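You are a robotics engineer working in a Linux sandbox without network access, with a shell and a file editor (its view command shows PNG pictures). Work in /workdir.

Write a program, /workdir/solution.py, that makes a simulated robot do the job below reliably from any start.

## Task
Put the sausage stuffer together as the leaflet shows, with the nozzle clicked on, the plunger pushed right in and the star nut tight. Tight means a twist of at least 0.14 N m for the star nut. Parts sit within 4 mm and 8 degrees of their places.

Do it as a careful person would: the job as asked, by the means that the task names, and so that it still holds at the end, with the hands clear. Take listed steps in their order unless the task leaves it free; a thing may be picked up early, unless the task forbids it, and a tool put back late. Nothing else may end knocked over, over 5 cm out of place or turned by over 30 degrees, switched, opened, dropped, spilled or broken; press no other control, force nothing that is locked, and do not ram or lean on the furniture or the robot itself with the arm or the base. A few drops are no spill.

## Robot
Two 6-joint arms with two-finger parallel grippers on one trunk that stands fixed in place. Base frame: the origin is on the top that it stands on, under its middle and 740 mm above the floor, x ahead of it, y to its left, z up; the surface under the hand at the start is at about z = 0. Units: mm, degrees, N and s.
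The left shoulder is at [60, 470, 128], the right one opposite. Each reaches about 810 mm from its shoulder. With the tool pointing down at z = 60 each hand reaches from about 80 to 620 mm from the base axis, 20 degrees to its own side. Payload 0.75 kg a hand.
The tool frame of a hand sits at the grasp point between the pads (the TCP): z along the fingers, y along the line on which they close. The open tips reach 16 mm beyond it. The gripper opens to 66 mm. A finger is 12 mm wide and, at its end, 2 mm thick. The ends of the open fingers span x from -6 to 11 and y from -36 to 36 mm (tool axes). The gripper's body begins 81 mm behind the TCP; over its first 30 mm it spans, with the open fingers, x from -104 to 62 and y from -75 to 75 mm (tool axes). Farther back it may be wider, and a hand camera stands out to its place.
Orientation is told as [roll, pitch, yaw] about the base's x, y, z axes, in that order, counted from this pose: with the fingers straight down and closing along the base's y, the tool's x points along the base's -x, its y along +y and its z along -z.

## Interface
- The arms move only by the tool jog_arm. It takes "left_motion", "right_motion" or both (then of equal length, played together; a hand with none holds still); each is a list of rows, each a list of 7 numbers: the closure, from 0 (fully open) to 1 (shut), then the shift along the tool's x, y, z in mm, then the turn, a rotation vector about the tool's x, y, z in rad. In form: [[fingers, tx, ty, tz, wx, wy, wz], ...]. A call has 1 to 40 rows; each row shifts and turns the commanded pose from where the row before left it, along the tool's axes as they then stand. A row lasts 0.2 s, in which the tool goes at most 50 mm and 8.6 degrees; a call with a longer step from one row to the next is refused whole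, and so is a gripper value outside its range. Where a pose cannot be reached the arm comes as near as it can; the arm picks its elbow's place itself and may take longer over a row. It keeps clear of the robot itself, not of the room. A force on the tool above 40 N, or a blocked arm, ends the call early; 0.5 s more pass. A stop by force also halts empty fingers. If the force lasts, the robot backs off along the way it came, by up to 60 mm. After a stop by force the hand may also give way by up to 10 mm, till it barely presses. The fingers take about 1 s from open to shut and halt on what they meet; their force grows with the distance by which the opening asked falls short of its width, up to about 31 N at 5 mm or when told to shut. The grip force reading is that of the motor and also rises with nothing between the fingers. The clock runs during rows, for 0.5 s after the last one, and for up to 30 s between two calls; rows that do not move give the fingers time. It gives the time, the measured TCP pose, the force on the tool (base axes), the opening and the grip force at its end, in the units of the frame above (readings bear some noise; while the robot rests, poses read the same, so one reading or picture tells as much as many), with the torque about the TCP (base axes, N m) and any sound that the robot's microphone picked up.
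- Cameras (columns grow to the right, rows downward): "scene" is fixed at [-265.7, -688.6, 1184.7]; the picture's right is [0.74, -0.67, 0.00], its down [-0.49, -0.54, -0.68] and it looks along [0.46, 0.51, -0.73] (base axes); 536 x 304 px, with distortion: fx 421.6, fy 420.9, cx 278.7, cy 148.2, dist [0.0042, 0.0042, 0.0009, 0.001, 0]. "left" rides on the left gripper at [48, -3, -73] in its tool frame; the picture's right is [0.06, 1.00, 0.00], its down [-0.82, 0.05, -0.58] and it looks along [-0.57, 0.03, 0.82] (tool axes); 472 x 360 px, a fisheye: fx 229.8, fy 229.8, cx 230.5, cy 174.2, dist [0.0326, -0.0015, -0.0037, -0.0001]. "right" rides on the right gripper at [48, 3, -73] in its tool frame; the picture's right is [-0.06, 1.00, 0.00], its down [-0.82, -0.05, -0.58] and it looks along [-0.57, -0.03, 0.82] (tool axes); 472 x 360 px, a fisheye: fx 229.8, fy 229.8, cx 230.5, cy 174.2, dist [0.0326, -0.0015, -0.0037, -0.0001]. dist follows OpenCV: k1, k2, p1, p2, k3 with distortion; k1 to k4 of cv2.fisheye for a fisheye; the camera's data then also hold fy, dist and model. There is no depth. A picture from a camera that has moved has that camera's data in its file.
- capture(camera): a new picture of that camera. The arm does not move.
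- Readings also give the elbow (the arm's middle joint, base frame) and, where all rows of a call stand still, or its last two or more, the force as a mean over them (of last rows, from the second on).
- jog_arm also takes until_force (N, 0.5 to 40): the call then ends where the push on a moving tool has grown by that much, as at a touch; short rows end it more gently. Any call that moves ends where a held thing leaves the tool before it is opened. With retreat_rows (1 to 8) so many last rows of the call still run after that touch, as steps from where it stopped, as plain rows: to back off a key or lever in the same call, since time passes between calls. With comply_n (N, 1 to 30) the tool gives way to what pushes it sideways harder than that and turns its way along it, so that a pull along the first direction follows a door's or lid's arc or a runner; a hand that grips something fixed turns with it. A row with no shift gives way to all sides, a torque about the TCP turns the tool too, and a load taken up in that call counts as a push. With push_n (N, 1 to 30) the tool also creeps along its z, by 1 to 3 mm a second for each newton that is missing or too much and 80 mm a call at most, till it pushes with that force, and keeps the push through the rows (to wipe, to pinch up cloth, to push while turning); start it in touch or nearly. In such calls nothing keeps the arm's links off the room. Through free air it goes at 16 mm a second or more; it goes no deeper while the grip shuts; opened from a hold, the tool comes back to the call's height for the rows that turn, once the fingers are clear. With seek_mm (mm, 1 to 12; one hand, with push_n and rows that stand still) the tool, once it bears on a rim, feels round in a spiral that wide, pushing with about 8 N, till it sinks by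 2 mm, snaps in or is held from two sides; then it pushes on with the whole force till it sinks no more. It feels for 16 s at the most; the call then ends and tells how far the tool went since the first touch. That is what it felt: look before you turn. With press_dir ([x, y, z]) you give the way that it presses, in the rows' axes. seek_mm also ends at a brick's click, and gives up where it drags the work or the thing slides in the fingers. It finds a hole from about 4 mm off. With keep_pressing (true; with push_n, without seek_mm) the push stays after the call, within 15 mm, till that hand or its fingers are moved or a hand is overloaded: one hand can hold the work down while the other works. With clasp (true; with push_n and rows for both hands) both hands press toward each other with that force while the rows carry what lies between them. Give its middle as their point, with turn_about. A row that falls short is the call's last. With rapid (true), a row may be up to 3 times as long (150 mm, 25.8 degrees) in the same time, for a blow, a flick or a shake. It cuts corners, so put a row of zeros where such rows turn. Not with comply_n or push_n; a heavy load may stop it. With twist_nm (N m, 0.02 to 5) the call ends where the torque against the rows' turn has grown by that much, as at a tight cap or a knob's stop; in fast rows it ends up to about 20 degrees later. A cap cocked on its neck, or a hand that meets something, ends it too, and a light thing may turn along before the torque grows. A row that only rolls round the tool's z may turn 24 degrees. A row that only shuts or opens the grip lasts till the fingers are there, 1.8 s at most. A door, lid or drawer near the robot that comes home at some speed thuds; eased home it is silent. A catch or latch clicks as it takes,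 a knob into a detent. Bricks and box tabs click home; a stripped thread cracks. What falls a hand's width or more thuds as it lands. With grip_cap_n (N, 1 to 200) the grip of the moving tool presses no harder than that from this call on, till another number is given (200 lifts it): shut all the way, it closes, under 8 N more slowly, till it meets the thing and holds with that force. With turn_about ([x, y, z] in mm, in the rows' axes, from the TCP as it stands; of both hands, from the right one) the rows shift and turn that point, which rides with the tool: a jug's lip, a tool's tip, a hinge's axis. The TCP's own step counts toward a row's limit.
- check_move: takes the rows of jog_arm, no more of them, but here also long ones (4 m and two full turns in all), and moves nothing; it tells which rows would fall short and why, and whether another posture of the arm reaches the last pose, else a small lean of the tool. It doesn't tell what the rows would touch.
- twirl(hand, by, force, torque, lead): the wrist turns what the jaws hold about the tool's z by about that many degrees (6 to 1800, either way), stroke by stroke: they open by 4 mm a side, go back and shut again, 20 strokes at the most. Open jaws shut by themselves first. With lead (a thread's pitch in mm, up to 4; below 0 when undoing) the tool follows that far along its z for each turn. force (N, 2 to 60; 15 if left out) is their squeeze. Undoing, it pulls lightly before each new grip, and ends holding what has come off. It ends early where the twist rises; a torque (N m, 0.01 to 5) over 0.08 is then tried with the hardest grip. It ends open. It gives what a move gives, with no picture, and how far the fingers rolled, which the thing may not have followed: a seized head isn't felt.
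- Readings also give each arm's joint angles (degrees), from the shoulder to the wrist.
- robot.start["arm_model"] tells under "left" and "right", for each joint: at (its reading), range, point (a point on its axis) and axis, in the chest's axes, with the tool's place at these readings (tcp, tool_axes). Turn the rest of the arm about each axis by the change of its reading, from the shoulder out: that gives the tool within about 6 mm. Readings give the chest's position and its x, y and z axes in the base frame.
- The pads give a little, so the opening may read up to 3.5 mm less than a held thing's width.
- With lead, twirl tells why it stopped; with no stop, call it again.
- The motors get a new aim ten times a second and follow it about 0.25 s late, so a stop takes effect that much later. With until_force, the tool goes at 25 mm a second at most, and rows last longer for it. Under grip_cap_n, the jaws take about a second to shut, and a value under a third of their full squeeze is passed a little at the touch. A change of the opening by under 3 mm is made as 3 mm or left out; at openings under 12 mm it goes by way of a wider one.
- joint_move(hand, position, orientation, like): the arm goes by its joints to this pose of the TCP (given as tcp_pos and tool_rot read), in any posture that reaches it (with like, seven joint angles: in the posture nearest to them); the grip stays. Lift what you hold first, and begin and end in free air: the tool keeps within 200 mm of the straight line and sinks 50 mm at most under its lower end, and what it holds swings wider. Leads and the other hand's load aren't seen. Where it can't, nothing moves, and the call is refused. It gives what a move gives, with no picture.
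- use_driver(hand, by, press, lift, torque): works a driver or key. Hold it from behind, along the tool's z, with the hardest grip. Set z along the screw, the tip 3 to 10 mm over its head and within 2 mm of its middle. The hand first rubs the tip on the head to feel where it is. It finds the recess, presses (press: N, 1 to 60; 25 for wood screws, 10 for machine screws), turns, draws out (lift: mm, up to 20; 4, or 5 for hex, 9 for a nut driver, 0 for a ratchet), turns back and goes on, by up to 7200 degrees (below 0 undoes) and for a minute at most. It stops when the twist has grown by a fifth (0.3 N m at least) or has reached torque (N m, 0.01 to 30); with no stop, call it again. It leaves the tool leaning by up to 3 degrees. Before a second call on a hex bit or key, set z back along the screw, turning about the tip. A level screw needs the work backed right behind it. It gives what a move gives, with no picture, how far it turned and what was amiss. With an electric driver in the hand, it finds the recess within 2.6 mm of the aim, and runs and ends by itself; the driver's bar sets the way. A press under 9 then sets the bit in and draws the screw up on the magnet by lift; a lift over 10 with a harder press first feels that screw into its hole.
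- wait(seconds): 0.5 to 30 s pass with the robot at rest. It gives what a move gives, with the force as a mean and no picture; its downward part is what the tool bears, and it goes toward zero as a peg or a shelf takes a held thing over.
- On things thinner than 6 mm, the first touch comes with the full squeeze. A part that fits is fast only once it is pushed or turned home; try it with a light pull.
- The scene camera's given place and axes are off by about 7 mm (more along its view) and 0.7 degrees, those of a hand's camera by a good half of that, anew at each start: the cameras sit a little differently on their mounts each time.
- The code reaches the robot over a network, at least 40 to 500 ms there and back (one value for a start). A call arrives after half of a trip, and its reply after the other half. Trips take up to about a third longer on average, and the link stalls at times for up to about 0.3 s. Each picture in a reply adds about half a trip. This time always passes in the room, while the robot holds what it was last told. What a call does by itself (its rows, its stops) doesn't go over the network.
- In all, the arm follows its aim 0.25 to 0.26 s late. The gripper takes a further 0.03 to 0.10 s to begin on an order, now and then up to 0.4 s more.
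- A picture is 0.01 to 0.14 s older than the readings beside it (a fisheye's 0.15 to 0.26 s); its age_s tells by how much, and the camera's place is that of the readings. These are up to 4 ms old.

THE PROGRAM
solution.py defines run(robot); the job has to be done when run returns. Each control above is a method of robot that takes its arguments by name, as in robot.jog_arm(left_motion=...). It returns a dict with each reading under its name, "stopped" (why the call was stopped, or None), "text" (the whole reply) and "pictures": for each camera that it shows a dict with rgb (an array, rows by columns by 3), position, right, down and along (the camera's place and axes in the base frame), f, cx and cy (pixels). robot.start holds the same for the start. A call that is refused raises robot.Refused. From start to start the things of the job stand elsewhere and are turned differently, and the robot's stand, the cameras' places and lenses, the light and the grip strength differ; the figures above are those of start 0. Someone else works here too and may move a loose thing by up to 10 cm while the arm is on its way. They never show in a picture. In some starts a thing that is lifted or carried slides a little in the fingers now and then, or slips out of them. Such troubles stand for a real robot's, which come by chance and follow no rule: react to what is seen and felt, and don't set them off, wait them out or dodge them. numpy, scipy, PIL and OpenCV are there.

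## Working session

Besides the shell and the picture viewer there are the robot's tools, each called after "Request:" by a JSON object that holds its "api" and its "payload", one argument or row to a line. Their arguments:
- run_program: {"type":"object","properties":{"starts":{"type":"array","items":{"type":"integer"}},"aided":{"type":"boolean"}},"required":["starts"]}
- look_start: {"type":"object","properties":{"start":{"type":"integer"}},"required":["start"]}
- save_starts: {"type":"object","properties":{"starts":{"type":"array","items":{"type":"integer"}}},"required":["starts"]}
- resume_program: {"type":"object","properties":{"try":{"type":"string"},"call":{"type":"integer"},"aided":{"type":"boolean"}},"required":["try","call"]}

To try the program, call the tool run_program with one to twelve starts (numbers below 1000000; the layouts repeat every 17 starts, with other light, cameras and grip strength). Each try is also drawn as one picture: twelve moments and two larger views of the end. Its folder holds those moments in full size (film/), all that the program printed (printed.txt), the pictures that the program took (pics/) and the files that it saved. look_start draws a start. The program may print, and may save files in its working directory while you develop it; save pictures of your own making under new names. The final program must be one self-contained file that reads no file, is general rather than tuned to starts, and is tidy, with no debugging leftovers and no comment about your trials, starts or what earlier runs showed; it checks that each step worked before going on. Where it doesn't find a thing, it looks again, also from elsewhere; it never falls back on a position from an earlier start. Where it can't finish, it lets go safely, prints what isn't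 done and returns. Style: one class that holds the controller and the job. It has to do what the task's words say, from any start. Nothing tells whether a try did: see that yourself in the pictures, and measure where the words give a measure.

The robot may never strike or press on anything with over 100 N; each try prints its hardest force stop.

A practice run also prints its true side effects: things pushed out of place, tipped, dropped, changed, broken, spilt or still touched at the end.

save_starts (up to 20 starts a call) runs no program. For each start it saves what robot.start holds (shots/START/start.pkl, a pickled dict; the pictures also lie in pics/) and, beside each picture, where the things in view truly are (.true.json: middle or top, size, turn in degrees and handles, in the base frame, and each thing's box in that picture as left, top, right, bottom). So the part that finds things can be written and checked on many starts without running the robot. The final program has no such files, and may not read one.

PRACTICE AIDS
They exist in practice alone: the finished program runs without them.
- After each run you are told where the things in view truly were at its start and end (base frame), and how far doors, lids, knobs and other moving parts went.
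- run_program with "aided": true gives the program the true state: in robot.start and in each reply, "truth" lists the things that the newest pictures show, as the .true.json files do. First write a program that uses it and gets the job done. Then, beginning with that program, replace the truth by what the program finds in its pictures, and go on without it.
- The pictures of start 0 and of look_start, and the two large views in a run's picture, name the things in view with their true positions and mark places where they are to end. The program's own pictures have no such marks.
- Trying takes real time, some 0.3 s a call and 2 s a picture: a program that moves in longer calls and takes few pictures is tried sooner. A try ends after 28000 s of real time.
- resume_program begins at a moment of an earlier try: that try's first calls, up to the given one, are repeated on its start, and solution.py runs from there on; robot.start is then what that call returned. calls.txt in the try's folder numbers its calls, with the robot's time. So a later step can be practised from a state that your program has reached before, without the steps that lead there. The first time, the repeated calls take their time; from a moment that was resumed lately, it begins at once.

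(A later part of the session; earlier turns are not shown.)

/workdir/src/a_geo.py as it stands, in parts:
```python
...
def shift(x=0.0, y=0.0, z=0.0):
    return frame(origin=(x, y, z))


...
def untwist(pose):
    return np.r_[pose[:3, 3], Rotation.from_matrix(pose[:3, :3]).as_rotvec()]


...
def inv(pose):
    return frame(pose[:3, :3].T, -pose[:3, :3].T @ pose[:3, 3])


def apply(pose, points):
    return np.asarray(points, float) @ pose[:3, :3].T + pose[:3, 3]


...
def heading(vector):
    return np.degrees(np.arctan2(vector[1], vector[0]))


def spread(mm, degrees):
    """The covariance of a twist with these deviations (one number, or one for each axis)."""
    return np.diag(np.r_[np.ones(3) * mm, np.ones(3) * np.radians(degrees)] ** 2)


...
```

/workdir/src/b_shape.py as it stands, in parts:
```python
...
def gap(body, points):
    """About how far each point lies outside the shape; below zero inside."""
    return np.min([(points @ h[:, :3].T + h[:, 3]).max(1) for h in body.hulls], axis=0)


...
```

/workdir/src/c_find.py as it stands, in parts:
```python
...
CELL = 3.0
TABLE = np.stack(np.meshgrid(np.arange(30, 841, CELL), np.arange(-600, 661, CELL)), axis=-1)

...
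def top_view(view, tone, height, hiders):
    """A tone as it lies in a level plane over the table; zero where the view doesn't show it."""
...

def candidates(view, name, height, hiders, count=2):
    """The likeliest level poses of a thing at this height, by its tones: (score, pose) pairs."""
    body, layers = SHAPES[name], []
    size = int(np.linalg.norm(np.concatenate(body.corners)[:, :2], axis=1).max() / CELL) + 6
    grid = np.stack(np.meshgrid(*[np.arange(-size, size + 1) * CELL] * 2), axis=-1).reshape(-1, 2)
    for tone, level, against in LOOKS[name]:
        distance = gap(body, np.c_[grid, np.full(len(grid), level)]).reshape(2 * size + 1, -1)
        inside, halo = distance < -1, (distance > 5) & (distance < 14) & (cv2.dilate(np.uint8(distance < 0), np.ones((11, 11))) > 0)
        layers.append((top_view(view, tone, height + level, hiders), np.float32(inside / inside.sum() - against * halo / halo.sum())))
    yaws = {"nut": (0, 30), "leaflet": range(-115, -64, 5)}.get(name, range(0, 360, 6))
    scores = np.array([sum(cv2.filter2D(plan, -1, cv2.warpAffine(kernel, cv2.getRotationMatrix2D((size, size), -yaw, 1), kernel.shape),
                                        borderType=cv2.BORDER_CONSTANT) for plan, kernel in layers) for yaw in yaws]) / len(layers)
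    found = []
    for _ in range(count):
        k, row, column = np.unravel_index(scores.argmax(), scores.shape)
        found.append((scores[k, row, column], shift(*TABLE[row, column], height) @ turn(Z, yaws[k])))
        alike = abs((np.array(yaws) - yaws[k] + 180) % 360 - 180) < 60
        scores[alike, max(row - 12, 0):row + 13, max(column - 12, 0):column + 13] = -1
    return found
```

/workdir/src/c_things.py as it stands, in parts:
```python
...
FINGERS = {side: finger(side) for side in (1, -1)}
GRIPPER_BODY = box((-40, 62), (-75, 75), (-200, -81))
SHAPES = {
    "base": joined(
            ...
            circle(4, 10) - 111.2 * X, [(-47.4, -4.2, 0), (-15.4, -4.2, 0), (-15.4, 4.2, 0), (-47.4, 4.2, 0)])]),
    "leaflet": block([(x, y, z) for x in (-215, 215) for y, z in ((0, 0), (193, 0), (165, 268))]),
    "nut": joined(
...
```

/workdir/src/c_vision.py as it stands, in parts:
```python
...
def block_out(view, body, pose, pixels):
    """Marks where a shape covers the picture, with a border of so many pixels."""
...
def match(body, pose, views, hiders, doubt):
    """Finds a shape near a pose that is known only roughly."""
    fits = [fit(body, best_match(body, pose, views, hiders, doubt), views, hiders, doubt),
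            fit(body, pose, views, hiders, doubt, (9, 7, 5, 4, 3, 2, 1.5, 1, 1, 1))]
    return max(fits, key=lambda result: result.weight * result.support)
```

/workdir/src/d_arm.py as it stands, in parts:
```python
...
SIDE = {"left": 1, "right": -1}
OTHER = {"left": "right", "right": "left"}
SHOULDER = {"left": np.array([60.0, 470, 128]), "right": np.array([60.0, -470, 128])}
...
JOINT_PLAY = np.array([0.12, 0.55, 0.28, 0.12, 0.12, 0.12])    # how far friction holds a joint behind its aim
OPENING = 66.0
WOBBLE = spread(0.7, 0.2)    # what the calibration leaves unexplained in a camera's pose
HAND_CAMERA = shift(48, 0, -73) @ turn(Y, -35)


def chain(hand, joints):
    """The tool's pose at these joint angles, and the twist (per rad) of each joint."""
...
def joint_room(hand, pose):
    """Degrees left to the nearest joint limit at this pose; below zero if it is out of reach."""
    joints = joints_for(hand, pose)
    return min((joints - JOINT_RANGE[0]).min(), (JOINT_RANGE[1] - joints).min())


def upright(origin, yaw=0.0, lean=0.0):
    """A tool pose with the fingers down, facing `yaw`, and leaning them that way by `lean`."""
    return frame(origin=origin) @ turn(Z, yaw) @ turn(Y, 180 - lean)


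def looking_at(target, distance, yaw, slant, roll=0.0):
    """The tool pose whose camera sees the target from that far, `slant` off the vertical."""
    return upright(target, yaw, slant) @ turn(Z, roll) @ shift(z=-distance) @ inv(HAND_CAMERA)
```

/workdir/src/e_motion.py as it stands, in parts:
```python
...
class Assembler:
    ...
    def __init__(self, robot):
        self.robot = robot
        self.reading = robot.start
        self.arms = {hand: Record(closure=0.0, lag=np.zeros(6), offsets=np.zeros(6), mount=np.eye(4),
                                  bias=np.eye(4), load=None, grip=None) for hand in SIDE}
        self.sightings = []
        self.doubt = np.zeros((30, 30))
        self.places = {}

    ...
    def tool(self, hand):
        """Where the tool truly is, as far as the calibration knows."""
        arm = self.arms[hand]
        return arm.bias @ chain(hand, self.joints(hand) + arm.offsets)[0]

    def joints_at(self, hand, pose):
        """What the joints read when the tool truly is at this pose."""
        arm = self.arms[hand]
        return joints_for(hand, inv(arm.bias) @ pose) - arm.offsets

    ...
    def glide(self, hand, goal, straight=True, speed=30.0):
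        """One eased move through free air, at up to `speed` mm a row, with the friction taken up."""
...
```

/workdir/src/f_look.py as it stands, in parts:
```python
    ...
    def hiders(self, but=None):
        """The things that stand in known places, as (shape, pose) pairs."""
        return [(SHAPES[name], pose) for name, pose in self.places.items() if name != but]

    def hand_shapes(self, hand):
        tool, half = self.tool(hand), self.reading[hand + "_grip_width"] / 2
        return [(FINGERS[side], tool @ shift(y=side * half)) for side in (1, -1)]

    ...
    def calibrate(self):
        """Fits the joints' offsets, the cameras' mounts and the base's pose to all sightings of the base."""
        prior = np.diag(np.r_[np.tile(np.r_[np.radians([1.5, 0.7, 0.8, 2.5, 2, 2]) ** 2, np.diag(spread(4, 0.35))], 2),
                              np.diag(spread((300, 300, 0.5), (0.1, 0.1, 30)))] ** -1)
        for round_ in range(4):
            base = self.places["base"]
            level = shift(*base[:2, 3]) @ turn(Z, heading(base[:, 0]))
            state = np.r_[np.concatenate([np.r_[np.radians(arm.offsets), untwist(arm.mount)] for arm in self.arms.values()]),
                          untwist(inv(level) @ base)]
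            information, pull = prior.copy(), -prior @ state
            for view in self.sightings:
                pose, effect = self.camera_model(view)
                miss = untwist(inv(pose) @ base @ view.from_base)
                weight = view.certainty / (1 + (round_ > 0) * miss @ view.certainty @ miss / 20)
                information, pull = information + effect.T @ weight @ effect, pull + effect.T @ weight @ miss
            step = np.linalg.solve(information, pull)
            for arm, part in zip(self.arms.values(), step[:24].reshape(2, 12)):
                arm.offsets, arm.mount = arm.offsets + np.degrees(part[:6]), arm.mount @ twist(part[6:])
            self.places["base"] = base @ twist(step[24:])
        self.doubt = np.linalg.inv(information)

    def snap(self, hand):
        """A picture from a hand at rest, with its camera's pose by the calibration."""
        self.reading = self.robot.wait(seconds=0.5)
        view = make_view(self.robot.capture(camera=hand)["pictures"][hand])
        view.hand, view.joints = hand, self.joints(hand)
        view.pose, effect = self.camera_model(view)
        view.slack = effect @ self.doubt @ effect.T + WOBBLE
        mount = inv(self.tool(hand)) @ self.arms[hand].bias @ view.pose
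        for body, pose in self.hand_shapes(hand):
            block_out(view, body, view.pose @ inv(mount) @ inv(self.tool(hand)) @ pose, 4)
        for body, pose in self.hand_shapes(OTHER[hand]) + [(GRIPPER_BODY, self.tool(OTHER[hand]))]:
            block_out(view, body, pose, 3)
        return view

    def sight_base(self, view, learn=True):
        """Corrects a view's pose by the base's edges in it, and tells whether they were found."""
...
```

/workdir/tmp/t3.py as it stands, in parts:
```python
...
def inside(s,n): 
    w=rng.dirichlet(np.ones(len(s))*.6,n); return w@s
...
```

```bash
cd /workdir; python3 - <<'E'
s=open('src/c_find.py').read()
s=s.replace("np.arange(30, 841, CELL)","np.arange(30, 721, CELL)")
s=s.replace("def candidates(view, name","def candidates(views, name").replace("layers.append((top_view(view, tone, height + level, hiders), np.float32(inside / inside.sum() - against * halo / halo.sum())))",
"""plan = np.max([top_view(view, tone, height + level, hiders) for view in views], axis=0)
        layers.append((plan, np.float32(inside / inside.sum() - against * halo / halo.sum())))""")
s=s.replace("range(-115, -64, 5)","range(-108, -71, 3)")
open('src/c_find.py','w').write(s)
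s=open('src/c_things.py').read()
s=s.replace("((0, 0), (193, 0), (165, 268))","((0, 0), (40, 0), (165, 268), (193, 250))")
open('src/c_things.py','w').write(s)
E
cat >> src/f_look.py <<'E'

    def viewpoint(self, hand, target, distance, yaw=None, slant=30.0, roll=0.0):
        """The reachable, clear tool pose that comes nearest to the wanted view of a point."""
        radial = heading(target - SHOULDER[hand])
        yaw = radial if yaw is None else yaw
        options = sorted(itertools.product(range(-180, 180, 15), range(0, 61, 10), (1.0, 1.2, 1.45, 1.8)),
                         key=lambda o: abs(o[0]) / 40 + abs(o[1] - slant) / 20 + (o[2] - 1) * 5)
        for swing, lean, farther in options:
            pose = looking_at(target, distance * farther, yaw + swing, lean, roll)
            if joint_room(hand, pose) > 4 and self.clearance(hand, pose, OPENING) > 30:
                return pose
        raise RuntimeError("there is no way to look at a place")

    def look(self, hand, target, distance, yaw=None, slant=30.0, roll=0.0):
        """Goes to see a point, and takes a picture."""
        self.travel(hand, self.viewpoint(hand, np.array(target, float), distance, yaw, slant, roll))
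        view = self.snap(hand)
        if "base" in self.places:
            self.sight_base(view)
        return view

    def find_base(self):
        """Finds the base, and calibrates each arm by looking at it from many sides."""
        for hand in SIDE:
            self.park(hand)
        for hand, spot, yaw in (("left", (430, 60), -25), ("right", (430, 0), 25), ("left", (450, 220), 0), ("right", (450, -160), 0)):
            view = self.look(hand, (*spot, 0), 370, yaw, 30)
            slack, view.slack = view.slack, np.zeros((6, 6))
            fits = [match(SHAPES["base"], pose, [view], [], spread((6, 6, 12), (3, 3, 2))) for _, pose in candidates([view], "base", 0, [])]
            best = max(fits, key=lambda found: found.weight * found.support)
            if best.support > 0.6 and best.weight > 100:
                self.places["base"] = best.pose
                view.slack = WOBBLE
                self.sight_base(view)
                break
            self.park(hand)
        else:
            raise RuntimeError("the base was not found")
        for hand in (hand, OTHER[hand]):
            for along, distance, swing, slant, roll in ((0, 330, 0, 40, 0), (40, 280, -45, 30, 0), (70, 240, 40, 35, 15), (90, 220, 0, 15, -20),
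                                                        (60, 240, 10, 55, 20), (70, 220, -25, 45, -25), (50, 250, 60, 20, 0)):
                target = apply(self.places["base"], (-SIDE[hand] * along, -10, 40))
                self.look(hand, target, distance, heading(target - SHOULDER[hand]) + SIDE[hand] * (swing + 20), slant, roll)
            self.park(hand)
E
cat >> src/e_motion.py <<'E'

    def clearance(self, hand, pose, width, but=None):
        """How far the hand at this pose, opened so wide, and its load stay from the table and the things."""
        arm = self.arms[hand]
        points = np.concatenate([FINGER_POINTS + (0, width / 2, 0), (FINGER_POINTS + (0, width / 2, 0)) * (1, -1, 1), BODY_POINTS]
                                + ([apply(arm.grip, SHAPES[arm.load].edges[::3, 0])] if arm.load else []))
        points = apply(pose, points)
        least = points[:, 2].min()
        for body, place in self.hiders(but):
            local, corners = apply(inv(place), points), np.concatenate(body.corners)
            near = ((local > corners.min(0) - 60) & (local < corners.max(0) + 60)).all(1)
            if near.any():
                least = min(least, gap(body, local[near]).min())
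        return least

    def travel(self, hand, goal):
        """Goes to a pose in free air, over the top of whatever is in the way."""
        arm = self.arms[hand]
        arm.bias = np.eye(4)
        here, width = self.tool(hand), self.reading[hand + "_grip_width"]
        wanted = min(30, *[self.clearance(hand, pose, width) - 3 for pose in (here, goal)])
        routes = []
        for height in (0, 140, 180, 220, 260, 300):
            stops = [here, *[shift(z=height - pose[2, 3]) @ pose for pose in (here, goal) if pose[2, 3] < height - 10], goal]
            joints = [self.joints_at(hand, stop) for stop in stops]
            clear = min(self.clearance(hand, chain(hand, first + (second - first) * share + arm.offsets)[0], width)
                        for first, second in zip(joints, joints[1:]) for share in np.arange(1, 12) / 12)
            routes.append((min(clear, wanted), -height, stops))
            if clear >= wanted:
                break
        for stop in max(routes, key=lambda route: route[:2])[2][1:]:
            self.glide(hand, stop, straight=False, speed=25.0 if arm.load else 40.0)

    def park(self, hand):
        self.travel(hand, upright((300, SIDE[hand] * 440, 260)))
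E
python3 - <<'E'
s=open('/workdir/src/c_things.py').read()
s=s.replace('''SHAPES = {''','''FINGER_POINTS = FINGERS[1].edges[::2, 0]
BODY_POINTS = np.array([(x, y, z) for x in np.linspace(-104, 62, 9) for y in np.linspace(-75, 75, 9) for z in (-81, -111)]
                       + [(x, y, -62) for x in (35, 62) for y in (-15, 0, 15)])
SHAPES = {''')
open('/workdir/src/c_things.py','w').write(s)
s=open('/workdir/src/e_motion.py').read()
s=s.replace("self.doubt = np.zeros((30, 30))","self.doubt = UNCALIBRATED")
open('/workdir/src/e_motion.py','w').write(s)
s=open('/workdir/src/d_arm.py').read()
s=s.replace("OPENING = 66.0\n","""OPENING = 66.0
# The calibration's numbers: each arm's joint offsets and camera mount, then the base's pose.
UNCALIBRATED = np.diag(np.r_[np.tile(np.r_[np.radians([1.5, 0.7, 0.8, 2.5, 2, 2]) ** 2, np.diag(spread(4, 0.35))], 2),
                             np.diag(spread((300, 300, 0.5), (0.1, 0.1, 30)))])
""")
open('/workdir/src/d_arm.py','w').write(s)
s=open('/workdir/src/f_look.py').read()
a=s.index("        prior = np.diag(np.r_[np.tile"); b=s.index("        for round_")
s=s[:a]+"        prior = np.linalg.inv(UNCALIBRATED)\n"+s[b:]
s=s.replace('''        view.slack = effect @ self.doubt @ effect.T + WOBBLE
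        mount = inv(self.tool(hand)) @ self.arms[hand].bias @ view.pose
        for body, pose in self.hand_shapes(hand):
            block_out(view, body, view.pose @ inv(mount) @ inv(self.tool(hand)) @ pose, 4)
''','''        view.slack = effect @ self.doubt @ effect.T + WOBBLE
        view.mount = inv(self.tool(hand)) @ self.arms[hand].bias @ view.pose
        for body, pose in self.hand_shapes(hand):
            block_out(view, body, inv(self.arms[hand].bias) @ pose, 4)
''')
open('/workdir/src/f_look.py','w').write(s)
E
cat > tmp/dbg.py <<'E'

import pickle, time as _time
np.set_printoptions(suppress=True,linewidth=200,precision=1)
def dd(T): return untwist(T)*[1,1,1,57.3,57.3,57.3]
class Dev(Assembler):
    log=[]
    def note(s,tag,view=None,found=None,*more):
        if tag=='base': print('  base#%d %s sup %.2f w %d'%(view.n,view.hand,found.support,found.weight),dd(inv(s.places['base'])@found.pose)); view.found=found
        else: print('%.0fs'%s.reading['time_s'],tag,*[x for x in (view,found,*more) if x is not None])
    def snap(s,hand):
        v=super().snap(hand); v.n=len(s.log); v.reading={k:x for k,x in s.reading.items() if k!='pictures'}; v.places=dict(s.places)
        v.arms=pickle.loads(pickle.dumps(s.arms)); s.log.append(v); return v
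    def drive(s,hand,aims,**k):
        super().drive(hand,aims,**k)
        if s.reading['stopped']: print('STOPPED',hand,s.reading['stopped'],s.reading[hand+'_force'])
        t=s.reading['text']
        extra=[l for l in t.split('\n') if not l.startswith(('time_s','left_','right_','chest','left joints','right joints'))]
        if extra: print('   TEXT',extra)
    def dump(s):
        for v in s.log: v.colour=v.contrast=v.edge_maps=v.tones=None
        pickle.dump(dict(views=s.log,places=s.places,arms=s.arms,truth=s.robot.start.get('truth')),open('log.pkl','wb'))
E
cat > tmp/x2.py <<'E'
def run(robot):
    a=Dev(robot); t=_time.process_time()
    try:
        a.find_base()
        print(a.places['base'][:3,3],heading(a.places['base'][:,0]),_time.process_time()-t)
        for h,arm in a.arms.items(): print(h,arm.offsets,dd(arm.mount))
        for h,spots in(('left',((200,190),(230,400),(470,340))),('right',((220,-90),(460,-270)))):
            for sp in spots: a.look(h,(*sp,0),330,None,20).tag='survey'
            for g in (0.,.6):
                a.arms[h].closure=g; a.drive(h,[a.joints(h)]*6); a.snap(h).tag='fing'
            a.arms[h].closure=0.
            a.park(h)
    finally: a.dump()
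E
cat > mk.sh <<'E'
cd /workdir; cat src/a_geo.py src/b_shape.py src/c_things.py src/c_vision.py src/c_find.py src/d_arm.py src/e_motion.py src/f_look.py $(ls src/g_job.py 2>/dev/null) "$@" > solution.py; python3 -m py_compile solution.py
E
sh mk.sh tmp/dbg.py tmp/x2.py
```

```text
(no output)
```

Request:
{"api": "run_program", "payload": {
  "starts": [0],
  "aided": true
}}

```text
start 0: the program ran to its end; ended at 134 s after 81 calls; force stops 0; side effects: none; picture: runs/012_start0/film.png
truly, at the start (base frame, mm): stuffer barrel middle [273.0, 259.0, 42.0], turned 10.0 degrees; plunger middle [308.0, -132.0, 33.0], turned -83.0 degrees; stuffer lever middle [570.0, -306.0, 8.0], turned -90.0 degrees; sausage nozzle middle [446.0, 379.0, 30.0], turned -141.0 degrees; star nut middle [448.0, 276.0, 11.0], turned 154.0 degrees; plunger rest middle [307.0, -124.0, 14.0], turned -83.0 degrees; barrel rest middle [269.0, 260.0, 15.0], turned -80.0 degrees; nozzle rest middle [444.0, 374.0, 13.0], turned -121.0 degrees; lever rest middle [561.0, -272.0, 8.0], turned 180.0 degrees; leaflet middle [703.0, 117.0, 133.0], turned -89.0 degrees
truly, at the end (base frame, mm): stuffer barrel middle [273.0, 259.0, 42.0], turned 10.0 degrees; plunger middle [308.0, -132.0, 33.0], turned -83.0 degrees; stuffer lever middle [570.0, -306.0, 8.0], turned -90.0 degrees; sausage nozzle middle [446.0, 379.0, 30.0], turned -141.0 degrees; star nut middle [448.0, 276.0, 11.0], turned 154.0 degrees; nozzle rest middle [444.0, 374.0, 13.0], turned -121.0 degrees; barrel rest middle [269.0, 260.0, 15.0], turned -80.0 degrees; lever rest middle [561.0, -272.0, 8.0], turned 180.0 degrees; plunger rest middle [307.0, -124.0, 14.0], turned -83.0 degrees
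  base#0 left sup 0.76 w 269 [-0. -0.  0. -0. -0. -0.]
  base#1 left sup 0.74 w 275 [ 2.3 -0.9  1.2 -0.2 -0.4 -0.1]
  base#2 left sup 0.81 w 370 [ 1.8 -1.9 -0.4  0.2  0.8  0. ]
  base#3 left sup 0.81 w 343 [-1.1 -0.6 -0.8  0.3 -0.1  0. ]
  base#4 left sup 0.85 w 265 [ 0.2 -1.1  0.   0.2  0.3 -0.1]
  base#5 left sup 0.72 w 256 [ 0.6 -0.4  0.2 -0.2 -0.4 -0.2]
  base#6 left sup 0.76 w 321 [-0.4  0.5  1.6 -0.1 -0.   0.1]
  base#7 left sup 0.78 w 337 [-0.2 -0.7 -0.1 -0.  -0.   0. ]
  base#8 right sup 0.75 w 261 [ 3.4 -3.1  1.6 -0.2 -0.1 -1.2]
  base#9 right sup 0.74 w 343 [ 1.7  4.5 -0.5  0.3 -0.3 -0.5]
  base#10 right sup 0.77 w 387 [-1.9 -1.3 -0.5  0.1  0.3 -0. ]
  base#11 right sup 0.77 w 292 [ 0.9 -0.9  0.7 -0.6 -0.1  0.2]
  base#12 right sup 0.71 w 321 [ 0.  -0.   0.2 -0.1 -0.  -0. ]
  base#13 right sup 0.71 w 388 [ 1.4 -0.5  0.9 -0.2 -0.2 -0.1]
  base#14 right sup 0.73 w 388 [-0.5  0.5 -1.4 -0.   0.1  0. ]
[436.8  42.1   0.2] -90.13607563372658 6.050185394
left [-0.  -0.   0.3  0.3 -0.4 -2.6] [ 0.  -3.4 -6.  -0.3  0.2  0.2]
right [-0.3 -0.2  0.4  0.2 -0.3 -1.4] [ 1.   1.7  3.4 -0.3 -0.2 -0.2]
  base#15 left sup 0.77 w 187 [ 1.   0.  -0.2 -0.1 -0.   0.1]
  base#16 left sup 0.75 w 95 [ 1.  -0.7  0.9 -0.  -0.1 -0.1]
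  base#17 left sup 0.81 w 46 [-0.3  0.1  0.1 -0.  -0.   0.1]
  base#20 right sup 0.72 w 214 [-1.6 -0.4  0.1 -0.   0.1  0.1]
  base#21 right sup 0.72 w 29 [ 0.6 -2.1 -0.2  0.2 -0.3  0. ]
```

```bash
cd /workdir; cat $(ls -d runs/* | tail -1)/printed.txt
```

```text
  base#0 left sup 0.76 w 269 [-0. -0.  0. -0. -0. -0.]
  base#1 left sup 0.74 w 275 [ 2.3 -0.9  1.2 -0.2 -0.4 -0.1]
  base#2 left sup 0.81 w 370 [ 1.8 -1.9 -0.4  0.2  0.8  0. ]
  base#3 left sup 0.81 w 343 [-1.1 -0.6 -0.8  0.3 -0.1  0. ]
  base#4 left sup 0.85 w 265 [ 0.2 -1.1  0.   0.2  0.3 -0.1]
  base#5 left sup 0.72 w 256 [ 0.6 -0.4  0.2 -0.2 -0.4 -0.2]
  base#6 left sup 0.76 w 321 [-0.4  0.5  1.6 -0.1 -0.   0.1]
  base#7 left sup 0.78 w 337 [-0.2 -0.7 -0.1 -0.  -0.   0. ]
  base#8 right sup 0.75 w 261 [ 3.4 -3.1  1.6 -0.2 -0.1 -1.2]
  base#9 right sup 0.74 w 343 [ 1.7  4.5 -0.5  0.3 -0.3 -0.5]
  base#10 right sup 0.77 w 387 [-1.9 -1.3 -0.5  0.1  0.3 -0. ]
  base#11 right sup 0.77 w 292 [ 0.9 -0.9  0.7 -0.6 -0.1  0.2]
  base#12 right sup 0.71 w 321 [ 0.  -0.   0.2 -0.1 -0.  -0. ]
  base#13 right sup 0.71 w 388 [ 1.4 -0.5  0.9 -0.2 -0.2 -0.1]
  base#14 right sup 0.73 w 388 [-0.5  0.5 -1.4 -0.   0.1  0. ]
[436.8  42.1   0.2] -90.13607563372658 6.050185394
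left [-0.  -0.   0.3  0.3 -0.4 -2.6] [ 0.  -3.4 -6.  -0.3  0.2  0.2]
right [-0.3 -0.2  0.4  0.2 -0.3 -1.4] [ 1.   1.7  3.4 -0.3 -0.2 -0.2]
  base#15 left sup 0.77 w 187 [ 1.   0.  -0.2 -0.1 -0.   0.1]
  base#16 left sup 0.75 w 95 [ 1.  -0.7  0.9 -0.  -0.1 -0.1]
  base#17 left sup 0.81 w 46 [-0.3  0.1  0.1 -0.  -0.   0.1]
  base#20 right sup 0.72 w 214 [-1.6 -0.4  0.1 -0.   0.1  0.1]
  base#21 right sup 0.72 w 29 [ 0.6 -2.1 -0.2  0.2 -0.3  0. ]
```

```bash
cd /workdir; python3 - <<'E'
s=open('tmp/dbg.py').read()
s=s.replace("class Dev(Assembler):","""import builtins
_out=open('dbg.txt','w')
def print(*a,**k): builtins.print(*a,**k,file=_out); _out.flush()
class Dev(Assembler):""")
open('tmp/dbg.py','w').write(s)
E
sh mk.sh tmp/dbg.py tmp/x2.py
```

```text
(no output)
```

Request:
{"api": "run_program", "payload": {
  "starts": [2,4,5,7,9,12,13,15],
  "aided": true
}}

```text
start 2: the program ran to its end; ended at 126 s after 81 calls; force stops 0; side effects: none; picture: runs/013_start2/film.png
truly, at the start (base frame, mm): stuffer barrel middle [192.0, 253.0, 42.0], turned 30.0 degrees; plunger middle [279.0, -96.0, 33.0], turned -53.0 degrees; stuffer lever middle [455.0, -230.0, 8.0], turned -106.0 degrees; sausage nozzle middle [327.0, 401.0, 30.0], turned -75.0 degrees; star nut middle [550.0, 393.0, 11.0], turned -100.0 degrees; barrel rest middle [188.0, 253.0, 15.0], turned -60.0 degrees; nozzle rest middle [330.0, 397.0, 13.0], turned -55.0 degrees; leaflet middle [691.0, 198.0, 133.0], turned -92.0 degrees
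truly, at the end (base frame, mm): stuffer barrel middle [192.0, 253.0, 42.0], turned 30.0 degrees; plunger middle [279.0, -96.0, 33.0], turned -53.0 degrees; stuffer lever middle [455.0, -230.0, 8.0], turned -106.0 degrees; sausage nozzle middle [327.0, 401.0, 30.0], turned -75.0 degrees; star nut middle [550.0, 393.0, 11.0], turned -100.0 degrees; nozzle rest middle [330.0, 397.0, 13.0], turned -55.0 degrees; barrel rest middle [188.0, 253.0, 15.0], turned -60.0 degrees; lever rest middle [496.0, -181.0, 8.0], turned -160.0 degrees; plunger rest middle [274.0, -90.0, 14.0], turned -53.0 degrees

start 4: the program ran to its end; ended at 154 s after 80 calls; force stops 0; side effects: none; picture: runs/013_start4/film.png
truly, at the start (base frame, mm): stuffer barrel middle [100.0, 159.0, 42.0], turned 22.0 degrees; plunger middle [123.0, -172.0, 33.0], turned -117.0 degrees; stuffer lever middle [394.0, -205.0, 6.0], turned -175.0 degrees; sausage nozzle middle [195.0, 370.0, 30.0], turned -108.0 degrees; star nut middle [376.0, 300.0, 11.0], turned 18.0 degrees; nozzle rest middle [195.0, 364.0, 13.0], turned -88.0 degrees; leaflet middle [608.0, 157.0, 133.0], turned -90.0 degrees; barrel rest middle [96.0, 159.0, 15.0], turned -68.0 degrees; lever rest middle [380.0, -290.0, 8.0], turned 180.0 degrees
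truly, at the end (base frame, mm): stuffer barrel middle [100.0, 159.0, 42.0], turned 22.0 degrees; plunger middle [123.0, -172.0, 33.0], turned -117.0 degrees; stuffer lever middle [394.0, -205.0, 6.0], turned -175.0 degrees; sausage nozzle middle [195.0, 370.0, 30.0], turned -108.0 degrees; star nut middle [376.0, 300.0, 11.0], turned 18.0 degrees; nozzle rest middle [195.0, 364.0, 13.0], turned -88.0 degrees; lever rest middle [380.0, -290.0, 8.0], turned 180.0 degrees; meat basin middle [580.0, 580.0, 36.0], turned -90.0 degrees; plunger rest middle [126.0, -165.0, 14.0], turned -117.0 degrees; barrel rest middle [96.0, 159.0, 15.0], turned -68.0 degrees; leaflet middle [608.0, 157.0, 133.0], turned -90.0 degrees

start 5: the program ran to its end; ended at 133 s after 81 calls; force stops 0; side effects: none; picture: runs/013_start5/film.png
truly, at the start (base frame, mm): stuffer barrel middle [147.0, 215.0, 42.0], turned 33.0 degrees; plunger middle [250.0, -101.0, 33.0], turned -94.0 degrees; stuffer lever middle [415.0, -196.0, 8.0], turned 88.0 degrees; sausage nozzle middle [243.0, 424.0, 30.0], turned -145.0 degrees; star nut middle [377.0, 412.0, 11.0], turned -124.0 degrees; nozzle rest middle [239.0, 419.0, 13.0], turned -125.0 degrees; leaflet middle [589.0, 257.0, 133.0], turned -82.0 degrees; meat basin middle [630.0, 630.0, 36.0], turned -90.0 degrees; barrel rest middle [143.0, 215.0, 15.0], turned -57.0 degrees; lever rest middle [430.0, -240.0, 8.0], turned -180.0 degrees
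truly, at the end (base frame, mm): stuffer barrel middle [147.0, 215.0, 42.0], turned 33.0 degrees; plunger middle [250.0, -101.0, 33.0], turned -94.0 degrees; stuffer lever middle [415.0, -196.0, 8.0], turned 88.0 degrees; sausage nozzle middle [243.0, 424.0, 30.0], turned -145.0 degrees; star nut middle [377.0, 412.0, 11.0], turned -124.0 degrees; nozzle rest middle [239.0, 419.0, 13.0], turned -125.0 degrees; lever rest middle [430.0, -240.0, 8.0], turned -180.0 degrees; barrel rest middle [143.0, 215.0, 15.0], turned -57.0 degrees; leaflet middle [589.0, 257.0, 133.0], turned -82.0 degrees; plunger rest middle [250.0, -94.0, 14.0], turned -94.0 degrees

start 7: the program ran to its end; ended at 135 s after 81 calls; force stops 0; side effects: none; picture: runs/013_start7/film.png
truly, at the start (base frame, mm): stuffer barrel middle [227.0, 212.0, 42.0], turned 33.0 degrees; plunger middle [199.0, -20.0, 33.0], turned -66.0 degrees; stuffer lever middle [431.0, -126.0, 6.0], turned -136.0 degrees; sausage nozzle middle [463.0, 399.0, 30.0], turned -146.0 degrees; star nut middle [547.0, 420.0, 11.0], turned -43.0 degrees; nozzle rest middle [460.0, 395.0, 13.0], turned -126.0 degrees; barrel rest middle [223.0, 212.0, 15.0], turned -57.0 degrees
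truly, at the end (base frame, mm): stuffer barrel middle [227.0, 212.0, 42.0], turned 33.0 degrees; plunger middle [199.0, -20.0, 33.0], turned -66.0 degrees; stuffer lever middle [431.0, -126.0, 6.0], turned -136.0 degrees; sausage nozzle middle [463.0, 399.0, 30.0], turned -146.0 degrees; star nut middle [547.0, 420.0, 11.0], turned -43.0 degrees; nozzle rest middle [460.0, 395.0, 13.0], turned -126.0 degrees; barrel rest middle [223.0, 212.0, 15.0], turned -57.0 degrees; lever rest middle [485.0, -195.0, 8.0], turned -178.0 degrees

start 9: the program ran to its end; ended at 134 s after 81 calls; force stops 0; side effects: none; picture: runs/013_start9/film.png
truly, at the start (base frame, mm): stuffer barrel middle [285.0, 239.0, 42.0], turned 5.0 degrees; plunger middle [244.0, -76.0, 33.0], turned -96.0 degrees; stuffer lever middle [491.0, -247.0, 18.0], turned 20.0 degrees; sausage nozzle middle [459.0, 365.0, 30.0], turned -113.0 degrees; star nut middle [473.0, 284.0, 11.0], turned -106.0 degrees; plunger rest middle [244.0, -68.0, 14.0], turned -96.0 degrees; barrel rest middle [281.0, 241.0, 15.0], turned -85.0 degrees; nozzle rest middle [459.0, 360.0, 13.0], turned -93.0 degrees; lever rest middle [467.0, -280.0, 8.0], turned -169.0 degrees; leaflet middle [682.0, 111.0, 133.0], turned -86.0 degrees
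truly, at the end (base frame, mm): stuffer barrel middle [285.0, 239.0, 42.0], turned 5.0 degrees; plunger middle [244.0, -76.0, 33.0], turned -96.0 degrees; stuffer lever middle [491.0, -247.0, 18.0], turned 20.0 degrees; sausage nozzle middle [459.0, 365.0, 30.0], turned -113.0 degrees; star nut middle [473.0, 284.0, 11.0], turned -106.0 degrees; nozzle rest middle [459.0, 360.0, 13.0], turned -93.0 degrees; barrel rest middle [281.0, 241.0, 15.0], turned -85.0 degrees; lever rest middle [467.0, -280.0, 8.0], turned -169.0 degrees

start 12: the program ran to its end; ended at 150 s after 81 calls; force stops 0; side effects: none; picture: runs/013_start12/film.png
truly, at the start (base frame, mm): stuffer barrel middle [249.0, 262.0, 42.0], turned 19.0 degrees; plunger middle [230.0, 51.0, 33.0], turned -72.0 degrees; stuffer lever middle [469.0, -169.0, 6.0], turned -135.0 degrees; sausage nozzle middle [404.0, 423.0, 30.0], turned -115.0 degrees; star nut middle [472.0, 357.0, 11.0], turned 23.0 degrees; barrel rest middle [245.0, 263.0, 15.0], turned -71.0 degrees; nozzle rest middle [403.0, 418.0, 13.0], turned -95.0 degrees; plunger rest middle [228.0, 58.0, 14.0], turned -72.0 degrees; leaflet middle [644.0, 251.0, 133.0], turned -81.0 degrees
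truly, at the end (base frame, mm): stuffer barrel middle [249.0, 262.0, 42.0], turned 19.0 degrees; plunger middle [230.0, 51.0, 33.0], turned -72.0 degrees; stuffer lever middle [469.0, -169.0, 6.0], turned -135.0 degrees; sausage nozzle middle [404.0, 423.0, 30.0], turned -115.0 degrees; star nut middle [472.0, 357.0, 11.0], turned 23.0 degrees; nozzle rest middle [403.0, 418.0, 13.0], turned -95.0 degrees; barrel rest middle [245.0, 263.0, 15.0], turned -71.0 degrees; leaflet middle [644.0, 251.0, 133.0], turned -81.0 degrees; lever rest middle [426.0, -114.0, 8.0], turned -152.0 degrees

start 13: the program ran to its end; ended at 153 s after 85 calls; force stops 0; side effects: none; picture: runs/013_start13/film.png
truly, at the start (base frame, mm): stuffer barrel middle [168.0, 149.0, 42.0], turned 14.0 degrees; plunger middle [204.0, -159.0, 33.0], turned -117.0 degrees; stuffer lever middle [454.0, -303.0, 8.0], turned -104.0 degrees; sausage nozzle middle [329.0, 360.0, 30.0], turned -129.0 degrees; star nut middle [366.0, 203.0, 11.0], turned 171.0 degrees; barrel rest middle [164.0, 150.0, 15.0], turned -76.0 degrees; nozzle rest middle [327.0, 355.0, 13.0], turned -109.0 degrees; plunger rest middle [208.0, -152.0, 14.0], turned -117.0 degrees; leaflet middle [617.0, 65.0, 133.0], turned -96.0 degrees; lever rest middle [418.0, -291.0, 8.0], turned 172.0 degrees
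truly, at the end (base frame, mm): stuffer barrel middle [168.0, 149.0, 42.0], turned 14.0 degrees; plunger middle [204.0, -159.0, 33.0], turned -117.0 degrees; stuffer lever middle [454.0, -303.0, 8.0], turned -104.0 degrees; sausage nozzle middle [329.0, 360.0, 30.0], turned -129.0 degrees; star nut middle [366.0, 203.0, 11.0], turned 171.0 degrees; nozzle rest middle [327.0, 355.0, 13.0], turned -109.0 degrees; lever rest middle [418.0, -291.0, 8.0], turned 172.0 degrees; plunger rest middle [208.0, -152.0, 14.0], turned -117.0 degrees; barrel rest middle [164.0, 150.0, 15.0], turned -76.0 degrees; meat basin middle [630.0, 530.0, 36.0], turned -90.0 degrees

start 15: the program ran to its end; ended at 165 s after 78 calls; force stops 0; side effects: none; picture: runs/013_start15/film.png
truly, at the start (base frame, mm): stuffer barrel middle [192.0, 80.0, 42.0], turned -22.0 degrees; plunger middle [120.0, -192.0, 33.0], turned -66.0 degrees; stuffer lever middle [467.0, -201.0, 6.0], turned 87.0 degrees; sausage nozzle middle [136.0, 237.0, 30.0], turned -80.0 degrees; star nut middle [440.0, 162.0, 11.0], turned 42.0 degrees; barrel rest middle [189.0, 83.0, 15.0], turned -112.0 degrees; leaflet middle [601.0, 15.0, 133.0], turned -90.0 degrees; plunger rest middle [116.0, -185.0, 14.0], turned -66.0 degrees; nozzle rest middle [138.0, 232.0, 13.0], turned -60.0 degrees; lever rest middle [380.0, -390.0, 8.0], turned 180.0 degrees
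truly, at the end (base frame, mm): stuffer barrel middle [192.0, 80.0, 42.0], turned -22.0 degrees; plunger middle [120.0, -192.0, 33.0], turned -66.0 degrees; stuffer lever middle [467.0, -201.0, 6.0], turned 87.0 degrees; sausage nozzle middle [136.0, 237.0, 30.0], turned -80.0 degrees; star nut middle [440.0, 162.0, 11.0], turned 42.0 degrees; lever rest middle [380.0, -390.0, 8.0], turned 180.0 degrees; nozzle rest middle [138.0, 232.0, 13.0], turned -60.0 degrees; meat basin middle [580.0, 480.0, 36.0], turned -90.0 degrees; plunger rest middle [116.0, -185.0, 14.0], turned -66.0 degrees
```

```bash
cd /workdir; for d in runs/013*; do echo $d; grep -v 'base#' $d/dbg.txt; grep 'base#' $d/dbg.txt | awk '{printf "%s/%s ",$4,$6}'; echo; done
```

```text
runs/013_start12
[432.5 147.7   0.1] -89.59236533432095 5.944836004
left [ 0.7  0.1  0.4 -3.3  1.2  1.2] [-6.   0.1  2.7  0.1  0.   0. ]
right [ 1.8  0.2  0.1 -3.1 -1.  -3.9] [ 0.7 -0.9  0.9  0.1  0.3  0.1]
0.74/317 0.70/247 0.73/323 0.78/330 0.84/270 0.70/234 0.74/326 0.75/363 0.76/312 0.76/354 0.79/369 0.81/359 0.77/339 0.77/401 0.77/286 0.75/184 0.73/164 0.86/144 0.77/224 0.00/0 
runs/013_start13
[385.4  -3.8   0.2] -89.32767415932712 6.986702254
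left [ 0.2  0.1  0.3 -1.9  0.7  0.6] [-1.   1.6  1.2  0.  -0.1 -0.1]
right [ 2.2  0.3  0.2 -4.5 -1.9 -0.7] [ 2.8  1.4 10.2 -0.5  0.2  0.1]
0.82/284 0.82/291 0.82/382 0.85/428 0.83/316 0.80/367 0.79/452 0.81/394 0.78/303 0.79/378 0.78/307 0.87/259 0.71/328 0.77/353 0.80/273 0.75/261 0.77/57 0.85/51 0.82/284 0.78/44 
runs/013_start15
[335.7 -58.9   0.3] -90.36735506780336 5.945535259000001
left [ 0.  -0.2 -0.   1.3 -0.5  0.6] [ 1.3  0.9  6.8 -0.1  0.1  0.1]
right [-1.2 -0.4  0.2  1.8  1.2  0.2] [-0.2  0.5  3.9  0.2  0.2  0.2]
0.78/202 0.76/380 0.81/380 0.85/305 0.86/217 0.79/461 0.83/394 0.85/315 0.69/240 0.66/308 0.73/356 0.74/270 0.64/281 0.65/370 0.72/340 0.78/278 0.84/17 0.82/59 0.71/272 0.74/152 
runs/013_start2
[440.3 143.6   0.2] -89.61715900654227 5.902437266
left [-1.3  0.2  0.   2.9 -0.6 -1.7] [ 0.1 -2.8 -4.4 -0.2 -0.2 -0.1]
right [-0.7  0.4  0.1  0.7  0.3  3.5] [-2.8 -1.1  7.4 -0.2 -0.1  0.1]
0.80/332 0.81/282 0.82/389 0.86/350 0.88/298 0.83/265 0.80/348 0.81/382 0.79/282 0.75/358 0.78/345 0.79/353 0.76/339 0.73/396 0.76/294 0.84/168 0.81/200 0.84/149 0.74/202 0.79/3 
runs/013_start4
[341.   46.5   0.3] -89.66508850020111 5.8458425830000005
left [-0.5  0.1  0.4 -0.4 -0.4 -0.4] [ 3.  -5.6  1.3  0.   0.   0. ]
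right [-0.4 -0.2  0.3  1.3 -1.5 -0.8] [-3.  -1.1  1.1 -0.2  0.   0. ]
0.86/265 0.79/298 0.80/379 0.81/333 0.86/267 0.77/317 0.79/369 0.82/358 0.77/359 0.77/379 0.80/426 0.81/306 0.77/331 0.73/391 0.79/421 0.77/294 0.80/62 0.84/186 0.76/287 0.85/62 
runs/013_start5
[392.5  97.2   0.2] -90.12570740745926 6.036607133
left [ 1.2  0.6 -0.1 -4.2 -1.7  1.6] [ 1.  -0.6  1.9 -0.   0.  -0. ]
right [-0.3  0.2 -0.2  1.6 -1.5  4.1] [-5.1  2.2  7.6 -0.  -0.3  0. ]
0.82/385 0.79/287 0.82/388 0.82/355 0.87/288 0.76/297 0.74/322 0.78/350 0.81/286 0.75/375 0.81/425 0.79/376 0.78/350 0.75/407 0.78/362 0.79/227 0.78/135 0.87/137 0.75/243 0.00/0 
runs/013_start7
[436.9 145.    0. ] -90.16995212315277 5.908609497
left [ 0.6  0.4  0.2 -1.9 -0.5  2.3] [-3.5  1.2  6.8 -0.6  0.2  0.1]
right [ 2.   0.5 -0.2 -4.  -1.6 -0. ] [ 2.6 -0.7 -4.5 -0.1 -0.2 -0.2]
0.78/346 0.80/286 0.81/363 0.88/373 0.91/308 0.76/280 0.83/387 0.82/396 0.81/315 0.73/333 0.81/362 0.85/341 0.80/337 0.79/410 0.80/284 0.84/201 0.81/219 0.92/139 0.79/221 0.00/0 
runs/013_start9
[445.   47.9   0.2] -89.82898224319705 5.797293817
left [ 1.   0.4  0.  -4.3 -2.  -0. ] [-3.2 -0.3 -4.7 -0.5 -0.1 -0.1]
right [-1.3 -0.2 -0.1  4.6 -1.9  1.1] [ 0.5 -2.4 -1.7 -0.1  0.1  0.1]
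0.77/268 0.80/290 0.82/381 0.83/353 0.87/266 0.80/283 0.79/326 0.79/347 0.77/293 0.77/325 0.80/407 0.82/295 0.74/338 0.73/399 0.75/328 0.79/197 0.76/100 0.78/35 0.75/204 0.74/33 
```

```bash
cd /workdir; ls; ls src tmp runs; cat mk.sh; wc -l src/*
```

```text
__pycache__
mk.sh
pics
runs
shots
solution.py
src
start0
tmp
runs:
002_start4
003_start0
004_start5
005_start4
005_start6
006_start0
007_start0
008_start0
009_start0
010_start0
011_start0
012_start0
013_start12
013_start13
013_start15
013_start2
013_start4
013_start5
013_start7
013_start9

src:
a_geo.py
b_shape.py
c_find.py
c_things.py
c_vision.py
d_arm.py
e_motion.py
f_look.py

tmp:
T5.pkl
T5b.pkl
a.png
b.png
basem.py
bases.pkl
c.png
cal.pkl
crop.py
dbg.py
dev.py
fit0.py
geo.py
kin.py
lib0.py
lib1.py
mont.py
p_barrel.png
p_lever.png
p_nozzle.png
p_nut.png
p_plunger.png
partm.py
parts.pkl
plot.py
t1.py
t2.py
t3.py
t4.py
t5.py
t6.py
t7.py
tri.py
v.py
x1.py
x2.py
y1.py
y2.py
cd /workdir; cat src/a_geo.py src/b_shape.py src/c_things.py src/c_vision.py src/c_find.py src/d_arm.py src/e_motion.py src/f_look.py $(ls src/g_job.py 2>/dev/null) "$@" > solution.py; python3 -m py_compile solution.py
   75 src/a_geo.py
  110 src/b_shape.py
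   76 src/c_find.py
   61 src/c_things.py
  151 src/c_vision.py
   56 src/d_arm.py
  123 src/e_motion.py
  119 src/f_look.py
  771 total
```

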